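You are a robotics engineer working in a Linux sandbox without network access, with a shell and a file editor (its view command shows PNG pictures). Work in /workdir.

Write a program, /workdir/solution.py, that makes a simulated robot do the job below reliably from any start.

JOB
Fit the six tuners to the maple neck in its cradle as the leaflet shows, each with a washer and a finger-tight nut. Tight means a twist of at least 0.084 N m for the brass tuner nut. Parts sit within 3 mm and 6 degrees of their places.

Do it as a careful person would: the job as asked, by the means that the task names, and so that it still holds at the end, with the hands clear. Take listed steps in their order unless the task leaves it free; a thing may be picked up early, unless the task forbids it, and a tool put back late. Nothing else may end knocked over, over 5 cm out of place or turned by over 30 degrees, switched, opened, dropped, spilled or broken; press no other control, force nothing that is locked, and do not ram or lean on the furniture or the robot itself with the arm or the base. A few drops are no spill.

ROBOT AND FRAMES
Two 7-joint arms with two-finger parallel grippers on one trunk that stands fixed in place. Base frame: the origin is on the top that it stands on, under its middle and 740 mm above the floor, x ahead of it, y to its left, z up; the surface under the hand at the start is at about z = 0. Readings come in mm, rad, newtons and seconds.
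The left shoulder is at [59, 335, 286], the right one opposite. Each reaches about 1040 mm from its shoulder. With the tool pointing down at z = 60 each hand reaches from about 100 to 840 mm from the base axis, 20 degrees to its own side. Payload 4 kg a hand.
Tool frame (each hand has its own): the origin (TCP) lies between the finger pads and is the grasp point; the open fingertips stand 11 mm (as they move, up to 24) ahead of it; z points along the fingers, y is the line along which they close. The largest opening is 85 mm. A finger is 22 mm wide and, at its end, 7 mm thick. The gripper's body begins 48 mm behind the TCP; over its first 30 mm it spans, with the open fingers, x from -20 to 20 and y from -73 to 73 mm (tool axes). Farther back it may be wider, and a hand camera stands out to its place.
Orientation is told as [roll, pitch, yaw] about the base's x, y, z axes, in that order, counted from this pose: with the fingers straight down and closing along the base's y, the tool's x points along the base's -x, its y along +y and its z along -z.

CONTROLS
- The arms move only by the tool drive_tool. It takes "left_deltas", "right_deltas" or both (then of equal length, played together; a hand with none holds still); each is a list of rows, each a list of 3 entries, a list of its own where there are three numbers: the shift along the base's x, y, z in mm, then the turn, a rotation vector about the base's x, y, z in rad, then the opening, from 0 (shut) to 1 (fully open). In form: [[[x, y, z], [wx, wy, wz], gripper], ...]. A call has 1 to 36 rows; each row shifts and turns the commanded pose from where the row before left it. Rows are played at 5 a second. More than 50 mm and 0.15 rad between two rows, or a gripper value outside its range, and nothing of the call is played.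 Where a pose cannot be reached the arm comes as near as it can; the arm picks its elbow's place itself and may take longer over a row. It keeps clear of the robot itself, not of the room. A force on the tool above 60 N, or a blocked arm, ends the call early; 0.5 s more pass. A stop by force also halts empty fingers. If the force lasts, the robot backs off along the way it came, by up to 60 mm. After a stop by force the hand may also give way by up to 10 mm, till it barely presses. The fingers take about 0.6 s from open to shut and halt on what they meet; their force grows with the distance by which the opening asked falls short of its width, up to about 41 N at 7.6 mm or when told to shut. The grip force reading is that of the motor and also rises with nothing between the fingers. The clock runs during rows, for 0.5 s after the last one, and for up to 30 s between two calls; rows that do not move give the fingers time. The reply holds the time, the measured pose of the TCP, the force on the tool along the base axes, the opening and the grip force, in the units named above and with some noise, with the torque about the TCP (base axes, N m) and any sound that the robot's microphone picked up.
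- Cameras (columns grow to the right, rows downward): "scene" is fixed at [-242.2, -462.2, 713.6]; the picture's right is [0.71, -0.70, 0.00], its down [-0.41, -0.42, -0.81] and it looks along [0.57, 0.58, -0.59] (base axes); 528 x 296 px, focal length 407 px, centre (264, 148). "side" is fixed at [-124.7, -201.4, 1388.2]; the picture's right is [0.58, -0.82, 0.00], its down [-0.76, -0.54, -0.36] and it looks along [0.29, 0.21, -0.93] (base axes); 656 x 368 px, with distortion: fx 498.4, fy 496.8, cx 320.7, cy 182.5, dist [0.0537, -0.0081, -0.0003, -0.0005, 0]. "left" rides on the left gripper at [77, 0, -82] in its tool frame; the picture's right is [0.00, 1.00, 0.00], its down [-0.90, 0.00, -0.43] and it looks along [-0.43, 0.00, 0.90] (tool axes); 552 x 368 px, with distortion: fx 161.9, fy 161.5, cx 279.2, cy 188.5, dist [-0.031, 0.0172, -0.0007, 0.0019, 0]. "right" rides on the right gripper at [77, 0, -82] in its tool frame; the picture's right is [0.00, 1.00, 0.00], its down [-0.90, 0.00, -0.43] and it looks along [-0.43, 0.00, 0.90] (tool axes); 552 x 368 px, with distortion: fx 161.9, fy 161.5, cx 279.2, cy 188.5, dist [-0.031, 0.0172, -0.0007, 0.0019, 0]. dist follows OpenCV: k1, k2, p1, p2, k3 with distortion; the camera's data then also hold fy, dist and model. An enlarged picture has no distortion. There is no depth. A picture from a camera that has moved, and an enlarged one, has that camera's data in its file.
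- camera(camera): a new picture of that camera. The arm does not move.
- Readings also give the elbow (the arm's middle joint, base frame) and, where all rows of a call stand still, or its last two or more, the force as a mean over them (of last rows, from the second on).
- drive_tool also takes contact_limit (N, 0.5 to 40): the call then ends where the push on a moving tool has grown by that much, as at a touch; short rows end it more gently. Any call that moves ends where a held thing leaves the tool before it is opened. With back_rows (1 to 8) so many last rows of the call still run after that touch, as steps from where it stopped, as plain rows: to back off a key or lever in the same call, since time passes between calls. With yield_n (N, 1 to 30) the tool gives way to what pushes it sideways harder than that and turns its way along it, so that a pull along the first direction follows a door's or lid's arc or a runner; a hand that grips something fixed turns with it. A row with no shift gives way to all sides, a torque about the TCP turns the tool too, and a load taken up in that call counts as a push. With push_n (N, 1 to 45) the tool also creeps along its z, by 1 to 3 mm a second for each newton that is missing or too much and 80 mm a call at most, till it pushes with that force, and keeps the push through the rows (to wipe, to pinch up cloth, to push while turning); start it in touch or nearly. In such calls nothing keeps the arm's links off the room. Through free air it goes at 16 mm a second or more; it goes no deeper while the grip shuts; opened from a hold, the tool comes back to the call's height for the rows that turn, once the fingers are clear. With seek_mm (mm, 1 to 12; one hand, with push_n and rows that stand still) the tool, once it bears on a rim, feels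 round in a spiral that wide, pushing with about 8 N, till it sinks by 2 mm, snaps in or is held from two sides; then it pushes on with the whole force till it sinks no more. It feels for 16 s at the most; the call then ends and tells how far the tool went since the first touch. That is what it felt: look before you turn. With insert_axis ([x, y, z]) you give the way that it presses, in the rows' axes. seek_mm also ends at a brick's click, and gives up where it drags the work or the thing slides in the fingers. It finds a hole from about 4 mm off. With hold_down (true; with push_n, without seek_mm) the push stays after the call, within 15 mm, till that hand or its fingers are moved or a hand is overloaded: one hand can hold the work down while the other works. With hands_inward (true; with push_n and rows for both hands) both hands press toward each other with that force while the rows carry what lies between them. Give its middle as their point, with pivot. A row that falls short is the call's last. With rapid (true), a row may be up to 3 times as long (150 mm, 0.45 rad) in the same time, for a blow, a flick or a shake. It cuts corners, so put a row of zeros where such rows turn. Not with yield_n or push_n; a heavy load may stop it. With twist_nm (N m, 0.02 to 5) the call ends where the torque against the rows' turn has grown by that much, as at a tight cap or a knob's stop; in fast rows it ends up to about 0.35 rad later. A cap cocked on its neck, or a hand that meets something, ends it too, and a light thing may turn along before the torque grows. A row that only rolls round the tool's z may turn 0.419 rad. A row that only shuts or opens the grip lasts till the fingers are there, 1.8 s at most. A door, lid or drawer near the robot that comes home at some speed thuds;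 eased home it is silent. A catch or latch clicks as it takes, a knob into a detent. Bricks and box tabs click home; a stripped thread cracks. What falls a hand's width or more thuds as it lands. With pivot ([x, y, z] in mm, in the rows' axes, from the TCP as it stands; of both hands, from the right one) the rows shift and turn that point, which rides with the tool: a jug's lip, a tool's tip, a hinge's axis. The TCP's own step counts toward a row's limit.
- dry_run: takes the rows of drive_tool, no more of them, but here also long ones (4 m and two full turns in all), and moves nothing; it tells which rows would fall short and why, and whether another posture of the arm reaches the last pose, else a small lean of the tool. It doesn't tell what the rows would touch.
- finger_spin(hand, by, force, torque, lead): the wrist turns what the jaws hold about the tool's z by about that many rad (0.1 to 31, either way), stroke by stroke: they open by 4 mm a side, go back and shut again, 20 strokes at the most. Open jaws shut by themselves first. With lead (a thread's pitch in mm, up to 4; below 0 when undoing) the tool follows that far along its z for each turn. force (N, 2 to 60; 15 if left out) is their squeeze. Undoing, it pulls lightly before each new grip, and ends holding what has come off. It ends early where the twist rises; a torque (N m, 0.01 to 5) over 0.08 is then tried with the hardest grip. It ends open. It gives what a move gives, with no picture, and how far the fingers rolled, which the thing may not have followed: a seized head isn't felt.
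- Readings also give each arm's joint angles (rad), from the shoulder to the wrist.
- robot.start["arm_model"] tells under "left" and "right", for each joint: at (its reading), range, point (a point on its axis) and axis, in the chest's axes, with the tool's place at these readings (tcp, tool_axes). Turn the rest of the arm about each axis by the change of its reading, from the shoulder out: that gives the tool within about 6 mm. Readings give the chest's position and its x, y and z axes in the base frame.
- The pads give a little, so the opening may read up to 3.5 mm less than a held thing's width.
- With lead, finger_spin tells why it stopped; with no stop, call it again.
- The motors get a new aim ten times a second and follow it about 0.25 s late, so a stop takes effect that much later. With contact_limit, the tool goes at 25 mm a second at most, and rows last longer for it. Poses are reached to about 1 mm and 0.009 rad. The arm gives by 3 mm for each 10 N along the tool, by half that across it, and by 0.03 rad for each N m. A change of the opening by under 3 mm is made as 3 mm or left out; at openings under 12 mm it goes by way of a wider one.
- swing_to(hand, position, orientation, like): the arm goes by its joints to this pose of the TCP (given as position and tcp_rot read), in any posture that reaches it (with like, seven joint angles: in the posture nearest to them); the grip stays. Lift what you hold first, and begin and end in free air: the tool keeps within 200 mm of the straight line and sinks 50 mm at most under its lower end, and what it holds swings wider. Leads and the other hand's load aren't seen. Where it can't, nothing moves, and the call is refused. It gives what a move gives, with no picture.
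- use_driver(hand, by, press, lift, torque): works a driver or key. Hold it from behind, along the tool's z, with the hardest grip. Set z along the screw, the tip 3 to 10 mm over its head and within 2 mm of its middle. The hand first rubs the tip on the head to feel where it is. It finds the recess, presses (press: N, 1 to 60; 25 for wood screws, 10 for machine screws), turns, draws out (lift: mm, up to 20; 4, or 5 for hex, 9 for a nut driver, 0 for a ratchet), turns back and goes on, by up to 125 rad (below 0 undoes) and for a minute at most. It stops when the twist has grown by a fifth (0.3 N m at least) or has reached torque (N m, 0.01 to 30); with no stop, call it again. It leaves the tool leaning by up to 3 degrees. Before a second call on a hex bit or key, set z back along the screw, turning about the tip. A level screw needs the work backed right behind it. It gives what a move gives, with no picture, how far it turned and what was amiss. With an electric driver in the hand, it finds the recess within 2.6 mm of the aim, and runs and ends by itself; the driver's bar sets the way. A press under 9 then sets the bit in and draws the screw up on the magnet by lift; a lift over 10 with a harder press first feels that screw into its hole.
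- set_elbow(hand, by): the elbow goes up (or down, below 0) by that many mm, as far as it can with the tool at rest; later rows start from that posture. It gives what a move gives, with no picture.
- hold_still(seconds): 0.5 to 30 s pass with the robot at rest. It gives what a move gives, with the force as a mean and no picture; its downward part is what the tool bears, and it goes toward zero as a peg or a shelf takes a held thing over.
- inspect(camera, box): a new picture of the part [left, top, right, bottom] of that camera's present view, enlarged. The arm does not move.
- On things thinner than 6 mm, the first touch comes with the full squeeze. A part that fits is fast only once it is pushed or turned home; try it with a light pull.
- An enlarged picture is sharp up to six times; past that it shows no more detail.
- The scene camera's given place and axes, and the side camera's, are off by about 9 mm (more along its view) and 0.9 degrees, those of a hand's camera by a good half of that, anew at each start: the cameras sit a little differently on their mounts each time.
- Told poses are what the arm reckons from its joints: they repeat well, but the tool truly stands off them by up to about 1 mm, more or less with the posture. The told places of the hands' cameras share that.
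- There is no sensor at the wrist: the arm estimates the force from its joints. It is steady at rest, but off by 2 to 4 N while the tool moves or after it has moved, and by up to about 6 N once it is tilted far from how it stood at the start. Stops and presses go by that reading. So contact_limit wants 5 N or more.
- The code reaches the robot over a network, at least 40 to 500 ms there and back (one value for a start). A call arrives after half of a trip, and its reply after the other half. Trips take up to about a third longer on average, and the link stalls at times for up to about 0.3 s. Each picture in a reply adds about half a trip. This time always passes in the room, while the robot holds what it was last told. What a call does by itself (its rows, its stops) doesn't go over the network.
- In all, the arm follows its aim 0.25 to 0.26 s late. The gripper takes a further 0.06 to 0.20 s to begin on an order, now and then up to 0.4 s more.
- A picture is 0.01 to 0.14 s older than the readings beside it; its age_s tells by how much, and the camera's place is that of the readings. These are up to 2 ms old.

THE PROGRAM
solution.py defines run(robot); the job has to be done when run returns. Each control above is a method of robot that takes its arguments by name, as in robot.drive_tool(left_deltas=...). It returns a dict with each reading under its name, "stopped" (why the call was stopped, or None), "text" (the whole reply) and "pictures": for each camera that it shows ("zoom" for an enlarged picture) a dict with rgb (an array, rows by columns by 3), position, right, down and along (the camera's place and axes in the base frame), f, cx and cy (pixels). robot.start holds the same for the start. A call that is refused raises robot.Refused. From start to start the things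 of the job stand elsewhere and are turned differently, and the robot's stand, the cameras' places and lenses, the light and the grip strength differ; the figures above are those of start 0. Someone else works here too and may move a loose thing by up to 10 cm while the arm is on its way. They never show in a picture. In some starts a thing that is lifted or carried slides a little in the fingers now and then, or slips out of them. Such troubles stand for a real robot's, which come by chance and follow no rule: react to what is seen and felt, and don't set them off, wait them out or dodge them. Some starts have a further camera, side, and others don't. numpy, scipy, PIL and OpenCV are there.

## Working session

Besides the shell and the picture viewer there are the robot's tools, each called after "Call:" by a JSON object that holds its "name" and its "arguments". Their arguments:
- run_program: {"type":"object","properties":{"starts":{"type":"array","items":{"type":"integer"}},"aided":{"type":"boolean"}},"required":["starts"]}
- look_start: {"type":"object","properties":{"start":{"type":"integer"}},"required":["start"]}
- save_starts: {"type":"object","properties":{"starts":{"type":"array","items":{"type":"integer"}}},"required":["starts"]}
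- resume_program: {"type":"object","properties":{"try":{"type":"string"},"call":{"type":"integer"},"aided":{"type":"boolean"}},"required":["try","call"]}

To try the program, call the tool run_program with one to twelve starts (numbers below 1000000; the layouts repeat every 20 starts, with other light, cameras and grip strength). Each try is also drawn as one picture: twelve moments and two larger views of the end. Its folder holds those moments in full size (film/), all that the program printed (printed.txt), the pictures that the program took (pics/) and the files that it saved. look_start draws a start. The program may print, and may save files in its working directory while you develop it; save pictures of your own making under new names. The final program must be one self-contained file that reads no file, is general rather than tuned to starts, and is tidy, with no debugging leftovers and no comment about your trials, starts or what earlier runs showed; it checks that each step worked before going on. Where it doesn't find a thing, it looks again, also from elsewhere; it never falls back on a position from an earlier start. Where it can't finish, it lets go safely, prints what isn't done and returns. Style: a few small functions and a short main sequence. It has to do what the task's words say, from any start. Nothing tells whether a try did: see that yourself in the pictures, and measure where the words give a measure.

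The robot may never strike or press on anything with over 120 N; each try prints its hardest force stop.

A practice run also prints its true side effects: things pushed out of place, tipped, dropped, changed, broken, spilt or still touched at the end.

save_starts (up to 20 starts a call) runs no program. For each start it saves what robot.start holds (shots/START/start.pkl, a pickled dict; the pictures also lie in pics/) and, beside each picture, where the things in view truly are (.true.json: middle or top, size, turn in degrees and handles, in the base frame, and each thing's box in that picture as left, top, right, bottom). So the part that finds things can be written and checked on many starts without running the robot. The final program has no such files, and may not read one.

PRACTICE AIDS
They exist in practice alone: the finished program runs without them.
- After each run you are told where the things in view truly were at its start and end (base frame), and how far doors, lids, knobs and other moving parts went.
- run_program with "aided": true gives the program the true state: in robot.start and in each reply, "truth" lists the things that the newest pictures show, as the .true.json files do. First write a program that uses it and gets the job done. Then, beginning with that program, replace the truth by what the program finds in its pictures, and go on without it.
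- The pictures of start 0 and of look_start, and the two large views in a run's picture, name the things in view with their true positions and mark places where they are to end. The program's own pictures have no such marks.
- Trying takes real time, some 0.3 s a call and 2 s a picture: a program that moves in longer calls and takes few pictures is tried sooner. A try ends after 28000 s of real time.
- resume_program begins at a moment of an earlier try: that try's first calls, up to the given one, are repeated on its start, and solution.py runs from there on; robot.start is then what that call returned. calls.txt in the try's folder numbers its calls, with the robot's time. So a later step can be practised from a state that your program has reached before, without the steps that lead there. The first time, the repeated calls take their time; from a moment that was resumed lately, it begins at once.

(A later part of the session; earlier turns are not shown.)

```bash
cd /workdir; cat src/a_head.py src/b_shapes.py src/c_vision.py
```

```text
"""Fits six tuners to a guitar neck: tuners into the nest, neck over the posts, washers, nuts.

Lengths are in mm, angles in rad, and poses are 4 x 4 matrices in the base frame. Things are found
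by laying the edges of their shapes over the pictures of the hand cameras.
"""
import itertools
from collections import namedtuple
from contextlib import suppress
from functools import partial

import cv2
import numpy as np
from numpy.linalg import inv, norm
from scipy import fft, ndimage
from scipy.sparse.csgraph import dijkstra
from scipy.spatial import KDTree
from scipy.spatial.transform import Rotation

DEG = np.pi / 180
UP = np.array([0., 0., 1.])


class Trouble(Exception):
    """A step did not work out."""


# ---------------------------------------------------------------- poses

def pose(x=0., y=0., z=0., yaw=0., pitch=0., roll=0.):
    matrix = np.eye(4)
    matrix[:3, :3] = Rotation.from_euler('xyz', [roll, pitch, yaw]).as_matrix()
    matrix[:3, 3] = x, y, z
    return matrix


def place(frame, points):
    return np.asarray(points, float) @ frame[:3, :3].T + frame[:3, 3]


def moved(frame, by):
    return pose(*by) @ frame


def yaw_of(frame):
    return np.arctan2(-frame[0, 1], frame[1, 1])


def turn_between(a, b):
    return Rotation.from_matrix(b[:3, :3] @ a[:3, :3].T).as_rotvec()


def lean(frame):
    """The angle between a pose's z axis and the vertical."""
    return np.arccos(np.clip(frame[2, 2], -1, 1))


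def apart(a, b):
    """Distance between two poses, seen from above."""
    return norm(a[:2, 3] - b[:2, 3])


# ---------------------------------------------------------------- shapes
# A shape takes the eye's place in its own frame and gives its edges: pairs of close points.

def line(*corners, step=2.5):
    edges = []
    for a, b in zip(np.array(corners[:-1], float), np.array(corners[1:], float)):
        count = max(1, round(norm(b - a) / step))
        at = a + np.outer((np.arange(count) + 1) / (count + 1), b - a)
        edges.append(np.stack([at, at + .1 * (b - a) / norm(b - a)], 1))
    return np.concatenate(edges)


def flat(corners, z, step=2.5):
    return line(*[(x, y, z) for x, y in corners], step=step)


def ring(x, y, z, radius, count=16, stretch=1., squareness=2.):
    angle = (np.arange(count)[:, None] + [.5, .51]) * 2 * np.pi / count
    cos, sin = np.cos(angle), np.sin(angle)
    radius = radius / (abs(cos) ** squareness + abs(sin) ** squareness) ** (1 / squareness)
    return np.stack([x + radius * cos, y + stretch * radius * sin, z + 0 * angle], -1)


def rod(a, b, radius, eye):
    side = np.cross(np.subtract(b, a), eye - a)
    side *= radius / norm(side)
    return np.concatenate([line(a + side, b + side), line(a - side, b - side)])


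def slab(x, y, low, high, radius, bevel=0., stretch=1., squareness=2.):
    """Points on a rounded, upright solid."""
    layers = (low, radius - bevel), (low + bevel, radius), (high - bevel, radius), (high, radius - bevel)
    return np.concatenate([ring(x, y, z, size, 48, stretch, squareness)[:, 0] for z, size in layers])


def silhouette(points, eye, step=2.5):
    """The outline of a convex solid."""
    ahead = points.mean(0) - eye
    seen = (points - eye) @ np.linalg.svd(ahead[None])[2][1:].T / ((points - eye) @ ahead)[:, None]
    hull = cv2.convexHull(np.float32(1e5 * seen), returnPoints=False).ravel()
    corners = points[np.r_[hull, hull[0]]]
    run = np.r_[0, np.cumsum(norm(np.diff(corners, axis=0), axis=1))]
    at = np.arange(step / 2, run[-1], step)[:, None] + [0, .1]
    return np.stack([np.interp(at, run, column) for column in corners.T], -1)


def both_sides(edges, axis):
    return np.concatenate([edges, edges * np.where(np.arange(3) == axis, -1, 1)])


def finger_shape(eye):
    """The open fingers and the palm, in the tool frame."""
    side = [(10.93, y, z) for y, z in ((44.3, 0), (44.3, -27.03), (49.54, -27.03), (49.54, 7.23), (44.3, 7.23))]
    return both_sides(np.concatenate([
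        line(*side[:2], step=4), line(*side[1:3], step=1.3), line(*side[2:4], step=3), line(*side[3:], step=1.7),
        line((7.6, 55.77, -16), (7.6, 55.77, -26)),
        line((-10.93, 42.85, 4), (-10.93, 42.85, -26), step=3),
        line((6, 42.85, 10.4), (-6, 42.85, 10.4), step=3),
        line((10.15, 8, -49.17), (10.15, 14.5, -49.17), step=1.1)]), 1)


def nest_shape(eye):
    """The top of the blue nest; the origin is at its middle."""
    corners = [(0, -67.5), (43, -67.5)]
    for y in (-42, 0, 42):
        corners += [(43, y - 7.9), (35.5, y - 7.9), (35.5, y - 11), (12.5, y - 11), (12.5, y + 11),
                    (35.5, y + 11), (35.5, y - 1.1), (43, y - 1.1)]
    return both_sides(flat(corners + [(43, 69.5), (0, 69.5)], 0, 5), 0)


TREBLE, BASS = 1, -1  # the side of the post that the shaft lies on
SEATS = {(side, row): pose(-22 * side, 1.5 + 42 * row, -6, np.pi * (side == TREBLE))
         for side in (TREBLE, BASS) for row in (-1, 0, 1)}  # the tuners' poses in the nest
KEY = slab(35.2, 6, 2.35, 8.65, 8.6, 1, 1.24, 3.1)
HOUSING = slab(2, 1.5, 0, 11, 10.8, 1.3, .972, 20)
LID = flat([(12.2, -8.9), (12.2, 11.9), (-7.4, 11.9), (-7.4, -8.9), (12.2, -8.9)], 11, 3.5)
KNOB = slab(0, 0, 42.6, 44.7, 3, 1)
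MIDDLE = 16, 0, 15


def tuner_body(side):
    """Key, shaft and housing; the origin is under the post and x points to the key."""
    def shape(eye):
        eye = eye * [1, side, 1]
        return np.concatenate([silhouette(KEY, eye), silhouette(HOUSING, eye, 6), LID,
                               rod((15, 6, 5.6), (26, 6, 5.6), 2.25, eye)]) * [1, side, 1]
    return shape


def post_shape(eye):
    return np.concatenate([silhouette(KNOB, eye, 1.7), ring(0, 0, 44.7, 2, 8), rod((0, 0, 26), (0, 0, 33), 4, eye)])


def tuner_shape(side):
    def shape(eye):
        return np.concatenate([tuner_body(side)(eye), post_shape(eye), rod((0, 0, 13), (0, 0, 21), 4.5, eye)])
    return shape


def box_faces(low, high, bevel):
    """The middle, the normal and the rim of each face of a box."""
    middle, half = np.add(low, high) / 2, np.subtract(high, low) / 2
    for normal in np.r_[np.eye(3), -np.eye(3)]:
        at, u, v = middle + normal * half, np.roll(normal, 1) * (half - bevel), np.roll(normal, 2) * (half - bevel)
        yield at, normal, line(at + u + v, at + u - v, at - u - v, at - u + v, at + u + v, step=3)


def is_behind(points, eye, low, high):
    ends = (np.array([low, high])[:, None] - points) / (eye - points + 1e-9)
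    return np.maximum(ends.min(0).max(1), 0) < ends.max(0).min(1)


PARTS = np.array([  # boxes round a tuner's housing, key, shaft and post
    [(-8.5, -8.7, .2), (12.8, 11.3, 10.8)], [(26.6, -4.6, 2.4), (43.8, 16.6, 8.6)],
    [(12.8, 3.8, 3.3), (26.4, 8.2, 7.8)], [(-4, -4, 11), (4, 4, 44.7)]])
FACES = list(box_faces(*PARTS[0], .9))
RODS = [((13, 6, 5.6), (26, 6, 5.6), 2.2), ((0, 0, 11), (0, 0, 22), 4.6),
        ((0, 0, 23), (0, 0, 33), 3.7), ((0, 0, 34), (0, 0, 44), 2.85)]


def fallen_shape(side):
    """A tuner from any side. Faces that are seen at a slant mirror the mat, so they are left out."""
    def shape(eye):
        eye = eye * [1, side, 1]
        edges = np.concatenate(
            [silhouette(KEY, eye, 2), silhouette(KNOB * (.72, .72, 1), eye)]
            + [rim for at, normal, rim in FACES if (eye - at) @ normal > .35 * norm(eye - at)]
            + [rod(a, b, radius, eye) for a, b, radius in RODS if abs(np.sign(np.subtract(b, a)) @ eye) < .93 * norm(eye)])
        hidden = np.any([is_behind(edges[:, 0], eye, low + 2, high - 2) for low, high in PARTS[:2]], 0)
        return edges[~hidden] * [1, side, 1]
    return shape


HOLES = [(x, y) for y in (-42, 0, 42) for x in (-22, 22)]
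HEAD = (28, -68), (37, -59), (36.7, 2), (39, 73), (29, 81), (-12, 71), (-39, 61), (-36.7, 2), (-37, -59), (-28, -68)


def outline_shape(eye):
    """The rim of the headstock's face; the origin is amid the holes and y points to the tip."""
    return flat(HEAD, 0, 8)


def head_shape(eye):
    return np.concatenate([outline_shape(eye)] + [ring(x, y, 0, 5.1, 12) for x, y in HOLES])


def posts_shape(eye):
    """The headstock with the posts through it."""
    feet = [np.array([x, y, -25.]) for x, y in HOLES]
    return np.concatenate([outline_shape(eye)] + [post_shape(eye - foot) + foot for foot in feet])


def neck_shape(eye):
    sides = both_sides(line((21.5, -92, 14), (27.5, -537, 14), step=10), 0)
    dots = [ring(0, y, 14, 3, 8) for y in (-175.5, -234.5, -287, -334)]
    return np.concatenate([head_shape(eye), sides] + dots)


WASHER = slab(0, 0, -1.6, 0, 8)  # the origin is on the top face, as for the nut
NUT = np.array([(7.5 * np.cos(a), 7.5 * np.sin(a), z) for z in (0, -6) for a in np.arange(7) * 60 * DEG])


def washer_shape(eye):
    return np.concatenate([silhouette(WASHER, eye, 1.8), ring(0, 0, 0, 4.35)])


def nut_shape(eye):
    return np.concatenate([silhouette(NUT, eye, 2.5), line(*NUT[:7]), ring(0, 0, 0, 4.35)])


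def standing_nut_shape(eye):
    """A nut that stands on a flat; the origin is on the upper flat and x runs along the bore."""
    corners = (NUT[:, [2, 0, 1]] + (3, 0, -6.5)) * (1.15, 1, 1)
    return np.concatenate([silhouette(corners, eye, 1.5)] + [line(*corners[[i, i + 7]], step=1) for i in (1, 2)])


def corner_shape(spread, span, thickness=0.):
    """A board's corner at the origin. Its sides run to either side of x, off it by the angle spread."""
    def shape(eye):
        sides = [pose(yaw=way * spread)[:3, :2] * (1, way) for way in (-1, 1)]
        return np.concatenate([line(*np.outer(span, side[:, 0]) + UP * z, step=span[1] / 30) for side in sides
                               for z in ((0, -thickness) if eye @ side[:, 1] > 0 else (0,))])
    return shape


def board_shape(eye):
    """The rim of the rack's board."""
    return flat([(-37.5, -125), (37.5, -125), (37.5, 125), (-37.5, 125), (-37.5, -125)], -10, 4)


def rack_shape(eye):
    """The six washers and six nuts on their pegs; the origin is amid them."""
    pegs = itertools.product(((-21, 0, 8), (21, 4.4, 6.9)), range(-100, 101, 40))
    return np.concatenate([ring(x, y, z, radius, 10) for (x, z, rim), y in pegs for radius in (rim, 4.35)])

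# ---------------------------------------------------------------- seeing

FAINT = .05  # an edge this steep, in log brightness per pixel, counts half
Sighting = namedtuple('Sighting', 'score pose shape')


def score_of(sighting):
    return sighting.score


def camera_pose(picture):
    matrix = pose(*picture['position'])
    axes = np.column_stack([picture['right'], picture['down'], picture['along']])
    matrix[:3, :3] = Rotation.from_matrix(axes).as_matrix()
    return matrix


class View:
    """An undistorted picture with the pose of its camera."""

    def __init__(self, picture, camera):
        self.camera = camera
        self.focal, self.centre = picture['f'], np.array([picture['cx'], picture['cy']]) - .5
        self.image = np.log(picture['rgb'].astype(np.float32) + 20)
        self.free = np.pad(np.ones(np.subtract(self.image.shape[:2], 6), np.uint8), 3)

    def hide(self, frame, *spans):
        """Leaves out what lies behind a box."""
        corners = self.pixels(frame, list(itertools.product(*spans))).astype(np.int32)
        cv2.fillConvexPoly(self.free, cv2.convexHull(corners), 0)

    def eye(self, frame):
        return place(inv(frame), self.camera[:3, 3])

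    def pixels(self, frame, points):
        ahead = place(inv(self.camera) @ frame, points)
        return self.centre + self.focal * ahead[..., :2] / np.maximum(ahead[..., 2:], 1)

    def shows(self, pixels):
        cells = np.clip(pixels, 0, np.subtract(self.free.shape[::-1], 1)).astype(int)
        return self.free[cells[..., 1], cells[..., 0]] > 0

    def colours(self, pixels):
        return cv2.remap(self.image, pixels.astype(np.float32), None, cv2.INTER_LINEAR,
                         borderMode=cv2.BORDER_REPLICATE)


def edge_field(view, frame, ticks):
    """Edges on the frame's xy plane, as complex numbers of twice their normal's angle."""
    fine = np.add.outer(ticks, np.array([-.25, .25]) * (ticks[1] - ticks[0])).ravel()
    pixels = view.pixels(frame, np.stack(np.meshgrid(fine, fine, 0.), -1)[:, :, 0])
    image = cv2.resize(view.colours(pixels), (len(ticks),) * 2, interpolation=cv2.INTER_AREA)
    slope = (cv2.Sobel(image, -1, 1, 0) + 1j * cv2.Sobel(image, -1, 0, 1)) / 8
    field = (slope ** 2).sum(2) * view.shows(pixels[::2, ::2])
    return ndimage.gaussian_filter(field / (abs(field) + FAINT ** 2), .7).astype(np.complex64)


def search(view, guesses, frame, reach, count=1):
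    """Slides each guess (shape, pose) over the frame's xy plane; gives the best matches."""
    eye, outlines = view.eye(frame), []
    grain = max(.7, min(1.3, reach / 25))
    for shape, guess in guesses:
        edges = place(inv(frame) @ guess, shape(view.eye(guess)))
        outlines.append((eye + (edges - eye) * eye[2] / (eye[2] - edges[..., 2:]))[..., :2])
    size = fft.next_fast_len(2 * int((reach + max(abs(o).max() for o in outlines)) / grain) + 4)
    ticks = (np.arange(size) - size // 2) * grain
    field = fft.fft2(edge_field(view, frame, ticks))
    best, winner = np.zeros((size, size)), np.zeros((size, size), int)
    for index, outline in enumerate(outlines):
        stamp = np.zeros((size, size), np.complex64)
        cells = np.round(outline[:, 0] / grain).astype(int)
        normal = (outline[:, 1] - outline[:, 0]) @ [1j, -1]
        np.add.at(stamp, (cells[:, 1], cells[:, 0]), (normal / abs(normal)) ** 2 / len(cells))
        score = fft.ifft2(field * fft.fft2(stamp).conj()).real
        winner[score > best] = index
        best = np.maximum(best, score)
    best[np.hypot(*np.meshgrid(ticks, ticks)) > reach] = 0
    rows, columns = np.nonzero((best == ndimage.maximum_filter(best, int(12 / grain))) & (best > 0))
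    found = []
    for i in np.argsort(-best[rows, columns])[:count]:
        shape, guess = guesses[winner[rows[i], columns[i]]]
        shift = frame[:3, :2] @ ticks[[columns[i], rows[i]]]
        found.append(Sighting(best[rows[i], columns[i]], moved(guess, shift), shape))
    return found


def nearby_edges(view, pixels, blur):
    """For each edge of a shape: its normal, the way to the picture's edge and how clear that is."""
    along = pixels[:, 1] - pixels[:, 0]
    along /= norm(along, axis=1, keepdims=True) + 1e-9
    normal = along[:, ::-1] * [-1, 1]
    steps = np.arange(-np.ceil(3 * blur) - 1, np.ceil(3 * blur) + 1.1, .5)
    across = pixels[:, :1] + normal[:, None] * steps[:, None]
    profiles = np.array([view.colours(across + k * along[:, None]) for k in (-1.5, 0, 1.5)])
    slope = ((profiles[:, :, 2:] - profiles[:, :, :-2]).mean(0) ** 2).sum(2)
    askew = ((profiles[2] - profiles[0])[:, 2:-2] ** 2).sum(2)
    peak = (slope[:, 1:-1] >= slope[:, :-2]) & (slope[:, 1:-1] > slope[:, 2:])
    strength = slope[:, 1:-1] / (slope[:, 1:-1] + askew / 4 + FAINT ** 2)
    weight = peak * strength ** 2 * np.exp(-.5 * (steps[2:-2] / blur) ** 2)
    offset = weight @ steps[2:-2] / (weight.sum(1) + 1e-9)
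    return normal, offset, weight.max(1) * view.shows(pixels[:, 0])


def clarity(view, shape, frame):
    """How well a picture shows a shape that is roughly at a pose."""
    return nearby_edges(view, view.pixels(frame, shape(view.eye(frame))), 3)[2].mean()


def fit(views, shape, start, spread, slack=1.5):
    """Refines a pose in one or more pictures; spread tells how far x, y, z, yaw, pitch and roll may be off."""
    change, probes = np.zeros(6), np.diag([.1, .1, .1, .001, .001, .001])
    for coarseness in np.r_[np.linspace(1, 0, 8), 0, 0, 0]:
        frame, matrix, vector, scores = start @ pose(*change), np.eye(6), np.zeros(6), []
        for view in views:
            edges = shape(view.eye(frame))
            scale = view.focal / norm(view.eye(frame) - edges[:, 0].mean(0))
            blur = max(1, .2 * scale) ** (1 - coarseness) * max(1, slack * scale) ** coarseness
            pixels = view.pixels(frame, edges)
            normal, offset, weight = nearby_edges(view, pixels, blur)
            shifts = [view.pixels(start @ pose(*change + p), edges[:, 0]) - pixels[:, 0] for p in probes]
            slopes = (np.array(shifts) * normal).sum(2).T / probes.diagonal()
            weighted = (slopes * spread).T * weight / blur ** 2
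            matrix += weighted @ (slopes * spread)
            vector += weighted @ (offset + slopes @ change)
            scores.append(weight.sum() / max(view.shows(pixels[:, 0]).sum(), .6 * len(weight)))
        change = spread * np.linalg.solve(matrix, vector)
    return Sighting(np.mean(scores), start @ pose(*change), shape)
```

```bash
cd /workdir; cat src/d_arm.py src/e_bench.py
```

```text
# ---------------------------------------------------------------- the arms

FULL = 85.      # widest opening
WRIST = 310.    # the wrist joint lies this far behind the TCP
UPPER_ARM, FOREARM = 421., 315.
CRUISE = 112.   # a TCP this high clears everything on the mat
FLIP = pose(pitch=np.pi)
HEADINGS = np.arange(24) * 15 * DEG
FINGER = (0, 0), (7, 0), (0, 9), (14, 11), (0, 20), (14, 24), (0, 36), (28, 42)  # outward and back from the tip
HULL = np.array([  # balls round the hand: x, y, z, radius
    (0, 30, -45, 22), (0, -30, -45, 22), (0, 0, -90, 45), (84, 0, -92, 32),
    (35, 0, -165, 55), (0, 0, -230, 50), (0, 0, -300, 55)], float)


def fingertips(width):
    """How far the fingertips lie ahead of the TCP."""
    return np.sqrt(56.5 ** 2 - (width / 2 - 5.5) ** 2) - 32.5


def tool(tip, heading, tilt=0., width=11.):
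    """The pose with the fingertips at tip. The camera looks along heading; tilt leans the wrist that way."""
    return pose(*tip, heading, tilt) @ FLIP @ pose(z=-fingertips(width))


def tilt_of(frame):
    return np.arcsin(frame[2, 0])


def straight(a, b, stride=40.):
    shift, turn = b[:3, 3] - a[:3, 3], turn_between(a, b)
    count = int(max(norm(shift) / stride, norm(turn) / .13)) + 1
    path = []
    for share in np.arange(1, count + 1) / count:
        path.append(moved(a, share * shift))
        path[-1][:3, :3] = Rotation.from_rotvec(share * turn).as_matrix() @ a[:3, :3]
    return path


def hide_hand(view, hand, width):
    gap, tip = width / 2, fingertips(width)
    for side in (-1, 1):
        view.hide(hand, (-11.5, 11.5), (side * gap, side * (gap + 7.5)), (tip - 3, tip - 38))
        view.hide(hand, (-9, 9), (side * (gap + 1), side * (gap + 14)), (tip - 11, tip - 45))
        view.hide(hand, (-14, 14), (side * (gap + 1), side * 70), (tip - 42, -70))
    view.hide(hand, (-20, 20), (-70, 70), (-48, -70))


class Arm:
    """One arm with its gripper and its camera."""

    def __init__(self, bench, side):
        self.bench, self.side, start = bench, side, bench.robot.start
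        self.model, self.lens = start['arm_model'][side], start['pictures'][side]
        self.joints = np.add(start['chest position'], self.model['point'])
        self.shoulder = np.r_[self.joints[0, :2], self.joints[1, 2]]
        self.mount = inv(self.pose) @ camera_pose(self.lens)
        self.home, self.aim, self.opening = self.pose, self.pose, FULL
        self.outward = np.sign(self.shoulder[1])

    def reading(self, name):
        return self.bench.readings[f'{self.side}_{name}']

    @property
    def pose(self):
        return pose(*self.reading('position'), *self.reading('tcp_rot')[::-1]) @ FLIP

    @property
    def width(self):
        return self.reading('gripper_width')

    def rows(self, path):
        return [[list(b[:3, 3] - a[:3, 3]), list(turn_between(a, b)), self.opening / FULL]
                for a, b in zip([self.aim] + path, path)]

    def polar(self, frame):
        """The wrist's distance and bearing from the foot, the height, the heading off that bearing, tilt and roll."""
        x, y, _ = place(frame, (0, 0, -WRIST)) - self.shoulder
        bearing, heading = np.arctan2(y, x), np.arctan2(-frame[1, 0], -frame[0, 0])
        return np.array([np.hypot(x, y), bearing, frame[2, 3], (heading - bearing) % (2 * np.pi),
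                         tilt_of(frame), np.arctan2(frame[2, 1], -frame[2, 2])])

    def unpolar(self, distance, bearing, height, heading=np.pi, tilt=0., roll=0.):
        frame = pose(0, 0, 0, bearing + heading, tilt, roll) @ FLIP
        wrist = self.shoulder[:2] + distance * np.array([np.cos(bearing), np.sin(bearing)])
        return moved(frame, (*wrist + WRIST * frame[:2, 2], height))

    def strain(self, frame):
        """By how many mm a pose is out of reach or too near to something; 0 if it is fine."""
        distance, bearing, _, heading, *_ = self.polar(frame)
        height = place(frame, (0, 0, -WRIST))[2] - self.shoulder[2]
        reach = np.hypot(distance, height)
        folded = np.clip((reach ** 2 + FOREARM ** 2 - UPPER_ARM ** 2) / (2 * reach * FOREARM), -1, 1)
        forearm = pose(yaw=bearing, pitch=np.arccos(folded) - np.arctan2(height, distance))
        _, sideways, upward = frame[:3, 2] @ forearm[:3, :3]
        bent_back = 100 * (upward + .1 - .4 * abs(sideways))  # there the wrist would flip over
        twisted = 100 * (abs(heading - np.pi) - 165 * DEG)
        balls = place(frame, HULL[:, :3])
        gap = min(np.minimum(self.bench.gaps(balls), balls[:, 2]) - HULL[:, 3])
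        return sum(max(0, over) for over in (252 - reach, reach - 720, 170 - distance, bent_back, twisted, -gap))

    def arc(self, a, b, bulge):
        """The steps from a to b, both given as polar, that go round the arm's foot."""
        half = min(abs(b[1] - a[1]) / 2, 1.3)
        for count in itertools.count(1):
            path = []
            for share in np.linspace(0, 1, count + 1):
                at = a + share * (b - a)
                chord = at[0] * np.cos(half) / np.cos((2 * share - 1) * half)
                at[0] = max(chord, min(a[0], b[0], 260)) + bulge * np.sin(np.pi * share)
                path.append(self.unpolar(*at))
            if all(norm((v - u)[:3, 3]) < 45 and norm(turn_between(u, v)) < .14 for u, v in zip(path, path[1:])):
                return path[1:]

    def way(self, start, goal):
        """A way up, over everything and down to goal. If need be, the hand goes upright in between."""
        ways = []
        for height, bulge in itertools.product((CRUISE, 160, 220, 280), (0, 90)):
            a, b = (self.polar(moved(end, UP * max(0, height - end[2, 3]))) for end in (start, goal))
            over = self.arc(a, b, bulge)
            if height > CRUISE and norm([a[4:], b[4:]]) > .1:
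                first, last = np.r_[a[:4], 0, 0], np.r_[b[:4], 0, 0]
                upright = self.arc(a, first, 0) + self.arc(first, last, bulge) + self.arc(last, b, 0)
                over = min(over, upright, key=self.strain_along)
            ways.append((self.strain_along(over), straight(start, self.unpolar(*a)) + over + straight(over[-1], goal)))
            if ways[-1][0] == 0:
                break
        return min(ways, key=lambda way: way[0])[1]

    def strain_along(self, path):
        return sum(map(self.strain, path))

    def may_reach(self, *stops):
        return not any(self.strain(stop) or self.strain(moved(stop, UP * max(0, CRUISE - stop[2, 3])))
                       for stop in stops)

    def reaches(self, *stops, then=()):
        """Whether the hand can travel to these poses in turn; the robot is asked, too."""
        if not self.may_reach(*stops):
            return False
        self.bench.use(self)
        while not self.rehearse([self.way(a, b) for a, b in zip((self.aim, *stops), stops)] + [then]):
            if not self.wound_up(.5):
                return False
            self.unwind()
        return True

    def rehearse(self, ways):
        path = [step for way in ways for step in way[::-(len(way) * len(ways) // 34 + 1)][::-1]]
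        with suppress(Trouble):
            reply = self.bench.call('dry_run', **{f'{self.side}_deltas': self.rows(path)})
            return not any('short' in name for name in reply)
        return False

    def travel(self, goal):
        """Goes up, over everything and down to goal; straight there if that is nearly overhead."""
        if self.miss(moved(goal, UP * (self.aim - goal)[2, 3])) > 6:
            above = moved(goal, UP * max(0, CRUISE - goal[2, 3]))
            self.drive(self.way(self.aim, above))
            if self.wound_up() or self.miss(above) > 6:
                self.unwind()
                self.drive(self.way(self.aim, above))
            if self.miss(above) > 12:
                raise Trouble(f'the {self.side} hand did not get to its place')
        if self.miss(goal) > 1.4:
            self.move(goal)

    def wound_up(self, limit=2.):
        """Whether the shoulder is near its end, or the upper arm or forearm is rolled past limit."""
        return (np.abs(self.reading('joint angles')[:5:2]) > (2.5, limit, limit)).any()

    def pose_at(self, angles):
        """Where the tool is at these joint angles."""
        frame = np.eye(4)
        for point, axis, turn in zip(self.joints, self.model['axis'], angles - self.model['at']):
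            spin = pose(*point)
            spin[:3, :3] = Rotation.from_rotvec(np.multiply(axis, turn)).as_matrix()
            frame = frame @ spin @ pose(*-point)
        return frame @ self.home

    def swing(self, angles):
        goal = self.pose_at(angles)
        self.bench.readings = self.bench.call(
            'swing_to', hand=self.side, position=list(goal[:3, 3]), like=list(angles),
            orientation=list(Rotation.from_matrix((goal @ FLIP)[:3, :3]).as_euler('xyz')))
        self.aim = self.pose
        print('   ', self.reading('joint angles'), self.miss(goal))  #D

    def unwind(self):
        """Swings to a plain posture in small steps, well out to the side where there is room for it."""
        bearing = self.outward * 80 * DEG
        plain = np.array([-bearing, .4, 0, 1.4, 0, 1.35, 0])
        for stride in (.5, .4, .3):
            print('UNWIND', self.reading('joint angles'))  #D
            self.drive(self.way(self.aim, self.unpolar(480, bearing, 280)))
            wound = np.array(self.reading('joint angles'))
            for angles in np.linspace(wound, plain, int(abs(plain - wound).max() / stride) + 2)[1:]:
                with suppress(Trouble):
                    self.swing(angles)
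            if not self.wound_up(.5):
                return
        raise Trouble(f'the {self.side} arm cannot be unwound')

    def miss(self, goal):
        """How far the hand is off a pose; 0.01 rad count as 1 mm."""
        return max(norm((goal - self.pose)[:3, 3]), 100 * norm(turn_between(self.pose, goal)))

    def move(self, goal, stride=40.):
        self.drive(straight(self.aim, goal, stride))
        self.settle(goal)

    def settle(self, goal):
        """Makes up for a small lag; a large one means that the arm was held up."""
        if self.miss(goal) > 12:
            raise Trouble(f'the {self.side} hand did not get to its place')
        if self.miss(goal) > 1.4:
            self.aim = self.pose
            self.drive(straight(self.aim, goal))

    def drive(self, path, **options):
        return self.bench.drive({self: path}, **options)

    def feel(self, goal, limit=7):
        """Goes slowly to goal, or till it meets something; gives how far short of goal it ends."""
        self.drive(straight(self.aim, goal, 1.4), contact_limit=limit)
        return norm((self.pose - goal)[:3, 3])

    def grip(self, opening):
        self.opening = opening
        self.drive([self.aim])

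    def rise(self, by):
        self.move(moved(self.aim, UP * by))

    def view(self, point, size):
        """An enlarged picture that shows size mm round point."""
        camera, lens = self.pose @ self.mount, self.lens
        ahead = place(inv(camera), point)
        frame = np.array(lens['rgb'].shape[1::-1])
        half = np.clip(lens['f'] * size / 2 / ahead[2] / frame[1], 1 / 12, 1 / 2) * frame
        middle = np.clip(lens['f'] * ahead[:2] / ahead[2] + (lens['cx'], lens['cy']), half, frame - half)
        view = View(self.picture([*middle - half, *middle + half]), camera)
        hide_hand(view, self.pose, self.width)
        return view

    def picture(self, box):
        return self.bench.call('inspect', camera=self.side, box=[int(b) for b in box])['pictures']['zoom']

    def calibrate(self):
        """Finds how the camera truly sits, from the look of the open fingers."""
        x, y = self.lens['cx'], self.lens['cy']
        view = View(self.picture([x - 135, y - 1, x + 135, y + 179]), np.eye(4))
        to_camera = inv(self.mount)

        def shape(eye):
            return place(to_camera, finger_shape(eye))

        starts = [search(view, [(shape, pose(z=z))], pose(z=95), 14)[0] for z in range(-24, 26, 2)]
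        best = max((fit([view], shape, start.pose, np.array([4, 4, 4, .012, .012, .012]), 2)
                    for start in sorted(starts, key=score_of)[-6:]), key=score_of)
        if best.score > .75:
            self.mount = self.mount @ inv(best.pose)
        return best.score > .75

    def park(self, distance=330.):
        self.travel(self.unpolar(distance, self.outward * 65 * DEG, 230))


# ---------------------------------------------------------------- the bench

COLUMN = 58.  # radius of the robot's columns, with room to spare
MAST = -40., 0., 900.  # the top of the one that carries its head
# boxes round the things, each in its own frame: lowest corner, highest corner
CRADLE = ((-43, -545, -20), (43, 89, -11.5)), ((-43, -68, -20), (43, 70, 0)), ((-43, -530, -20), (43, -468, 14))
NECK = [((-37, -68, -40), (37, 81, 0)), ((-28, -86, -40), (28, -68, 0)),
        ((-24, -230, -40), (24, -86, 14)), ((-28, -540, -40), (28, -230, 14))]
RACK = [((-37.5, -125, -22), (37.5, 125, -10))] + [
    ((x - 7.5, y - 7.5, -22), (x + 7.5, y + 7.5, 4.4)) for x in (-21, 21) for y in range(-100, 101, 40)]
NEXT_BENCH = ((-225, 440, -20), (900, 1500, 150)), ((240, 440, -20), (900, 1500, 480))  # as seen from the nest
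TUNER = ((-4.5, -4.5, -14), (4.5, 4.5, 45)), ((-8, -16, -14), (44, 16, 12))
SEATED = {side: np.sort(PARTS * (1, side, 1) - [[0, 0, 14], [0, 0, 0]], axis=1) for side in (TREBLE, BASS)}


def gaps_to(boxes, points):
    if not boxes:
        return np.full(len(points), np.inf)
    frames, low, high = (np.array(column)[:, None] for column in zip(*boxes))
    within = (points - frames[..., :3, 3]) @ frames[:, 0, :3, :3]
    return norm(within - np.clip(within, low, high), axis=2).min(0)


class Bench:
    """The robot and what it has found out about the things in front of it."""

    def __init__(self, robot):
        self.robot, self.readings = robot, robot.start
        self.left, self.right = self.arms = Arm(self, 'left'), Arm(self, 'right')
        self.latest = self.left  # the arm that was last put to work
        self.nest = self.neck = self.rack = self.table = None
        self.loose, self.seated = [], {}
        self.tried = []  # poses in which a hand has gone for a part
        self.looks = list(LOOKS)  # those that have not yet failed to show a lost part
        self.leaflet = 420., np.inf  # where its foot is, and how far it runs to the left

    def call(self, control, **details):
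        try:
            return getattr(self.robot, control)(**details)
        except self.robot.Refused as refusal:
            raise Trouble(f'the robot refused a call ({refusal})') from None

    def boxes(self):
        """What stands on the mat, as (pose, lowest corner, highest corner)."""
        things = [(found.pose, TUNER) for found in self.loose]
        things += [(pocket, SEATED[side]) for (side, _), pocket in self.seated.items()]
        if self.nest is not None:
            things += [(self.nest, CRADLE), (self.neck, NECK), (self.rack, RACK), (pose(*self.nest[:3, 3]), NEXT_BENCH)]
        return [(frame, *box) for frame, parts in things for box in parts]

    def gaps(self, points, level=-np.inf):
        """The distance from each point to the nearest thing that stands on the bench, higher than level."""
        x, y, z = np.transpose(points)
        foot, end = self.leaflet
        gaps = [foot + 160 - x, np.hypot(np.maximum(foot + .38 * z - x, 0), np.maximum(y - end, 0))]
        for top in (self.left.shoulder, self.right.shoulder, MAST):
            gaps.append(norm([x - top[0], y - top[1], np.maximum(z - top[2], 0)], axis=0) - COLUMN)
        boxes = [(frame, low, high) for frame, low, high in self.boxes() if frame[2, 3] + high[2] > level]
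        return np.min(gaps + [gaps_to(boxes, points)], 0)

    def bare_spots(self, near):
        """Bare places on the left part of the mat, the nearest first."""
        spots = place(self.nest, list(itertools.product(range(-210, 300, 30), range(-90, 301, 30), [-10])))
        spots = spots[(self.gaps(spots) > 50) & (spots[:, 0] > 0)] * [1, 1, 0]
        return sorted(spots, key=lambda spot: norm(spot - near))

    def drive(self, paths, **options):
        """Plays a path for each arm; gives the reason if that was stopped."""
        for first in range(0, len(next(iter(paths.values()))), 36):
            rows = {f'{arm.side}_deltas': arm.rows(path[first:first + 36]) for arm, path in paths.items()}
            self.readings = self.call('drive_tool', **rows, **options)
            stopped, held_up = self.readings['stopped'], False
            for arm, path in paths.items():
                arm.aim = path[first:first + 36][-1]
                if stopped or arm.miss(arm.aim) > 5:
                    arm.aim, held_up = arm.pose, True
            if stopped and 'left the tool' in stopped:
                raise Trouble('a part slipped out of the fingers')
            if held_up:
                return stopped

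    def shift(self, arms, by, stride=40., **options):
        way = straight(pose(), pose(*by), stride)
        return self.drive({arm: [step @ arm.aim for step in way] for arm in arms}, **options)

    def use(self, arm):
        """Takes the other arm out of the way."""
        for other in self.arms:
            if other is not arm and other.outward * other.polar(other.aim)[1] < 60 * DEG:
                other.park()
        self.latest = arm
        return arm


def cheapest(options, cost, works):
    """The cheapest of the options that work, or None."""
    return next(filter(works, sorted(options, key=cost)), None)


def look(arm, point, height, size, heading=None):
    """Takes a picture of point from about straight above, with the TCP at height."""
    def over(heading, tilt):
        frame = tool((0, 0, 0), heading, tilt)
        frame[2, 3] = height
        eye = (frame @ arm.mount)[:3, 3]
        return moved(frame, (*(point - eye - frame[:3, 2] * (point - eye)[2] / frame[2, 2])[:2], 0))

    def cost(frame):
        turn = abs(arm.polar(frame) - arm.polar(arm.aim))[3] if heading is None else -np.cos(yaw_of(frame) - heading)
        return 7 * abs(tilt_of(frame)) + turn

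    frame = cheapest([over(h, t * DEG) for h in HEADINGS for t in (0, -15, 15, -30, 30)], cost, arm.may_reach)
    if frame is None:
        raise Trouble('a place on the mat cannot be looked at')
    arm.bench.use(arm).travel(frame)
    return arm.view(point, size)


def is_clear(bench, hand, opening, parts=()):
    """Whether open fingers get down to a pose, not tried before, and meet neither the parts nor anything else."""
    points = place(hand, [(x, side * (opening / 2 + y), fingertips(opening) - back)
                          for x in (-11, -4, 4, 11) for side in (-1, 1) for y, back in FINGER])
    way = np.concatenate([points + UP * z for z in range(0, 36, 7)])
    room = min(points[:, 2].min(), bench.gaps(points).min(), gaps_to(parts, way).min())
    return room > .5 and all(norm((hand - old)[:3, 3]) + 25 * norm(turn_between(hand, old)) > 14 for old in bench.tried)


def plan(bench, thing, grips, goals, arms=None):
    """The arm, the grip and the goal for taking a thing to one of the goals, or None."""
    def cost(option):
        arm, grip = option
        room = bench.gaps(place(thing @ grip, [(0, -20, 14), (0, 20, 14)]), thing[2, 3]).min()
        return 4 * lean(thing @ grip @ FLIP) + .5 * np.cos(yaw_of(grip)) + max(0, 12 - room) + (arm is bench.right)

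    for arm, grip in sorted(itertools.product(arms or bench.arms, grips), key=cost):
        if arm.may_reach(thing @ grip):
            for goal in itertools.islice((goal for goal in goals if arm.may_reach(goal @ grip)), 2):
                if arm.reaches(thing @ grip, goal @ grip):
                    return arm, grip, goal


def clear_away(arm):
    """Takes a held part to just over a bare place on the mat."""
    grip = moved(arm.aim, UP * 75 - arm.aim[:3, 3])
    goals = (pose(*spot, yaw) @ grip for spot in arm.bench.bare_spots(arm.aim[:3, 3]) for yaw in HEADINGS[::6])
    for goal in itertools.islice(filter(arm.may_reach, goals), 4):
        with suppress(Trouble):
            return arm.travel(goal)


def let_go(bench):
    """Sets down what the hands hold, a small part on the bare mat, and raises them."""
    holders = [arm for arm in bench.arms if arm.opening == 0 and arm.width > 2]
    for arm in holders:
        if arm.width < 30:
            clear_away(arm)
    with suppress(Trouble):
        if holders:
            bench.shift(holders, UP * (15 - min(arm.aim[2, 3] for arm in holders)), 3, contact_limit=8)
    for arm in bench.arms:
        arm.opening = min(max(arm.opening, arm.width + 12), FULL)
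    bench.drive({arm: [arm.aim] for arm in bench.arms})
    for arm in bench.arms:
        arm.drive(straight(arm.aim, moved(arm.aim, UP * max(0, CRUISE - arm.aim[2, 3]))))


def succeeds(step, bench, *details):
    """Tries a step; if there is trouble, it says so and frees the hands."""
    try:
        step(bench, *details)
        return True
    except Trouble as trouble:
        print(f'Setback: {trouble}.')
        print('#', bench.robot.n, bench.readings['t'])  #D
        let_go(bench)
        return False
```

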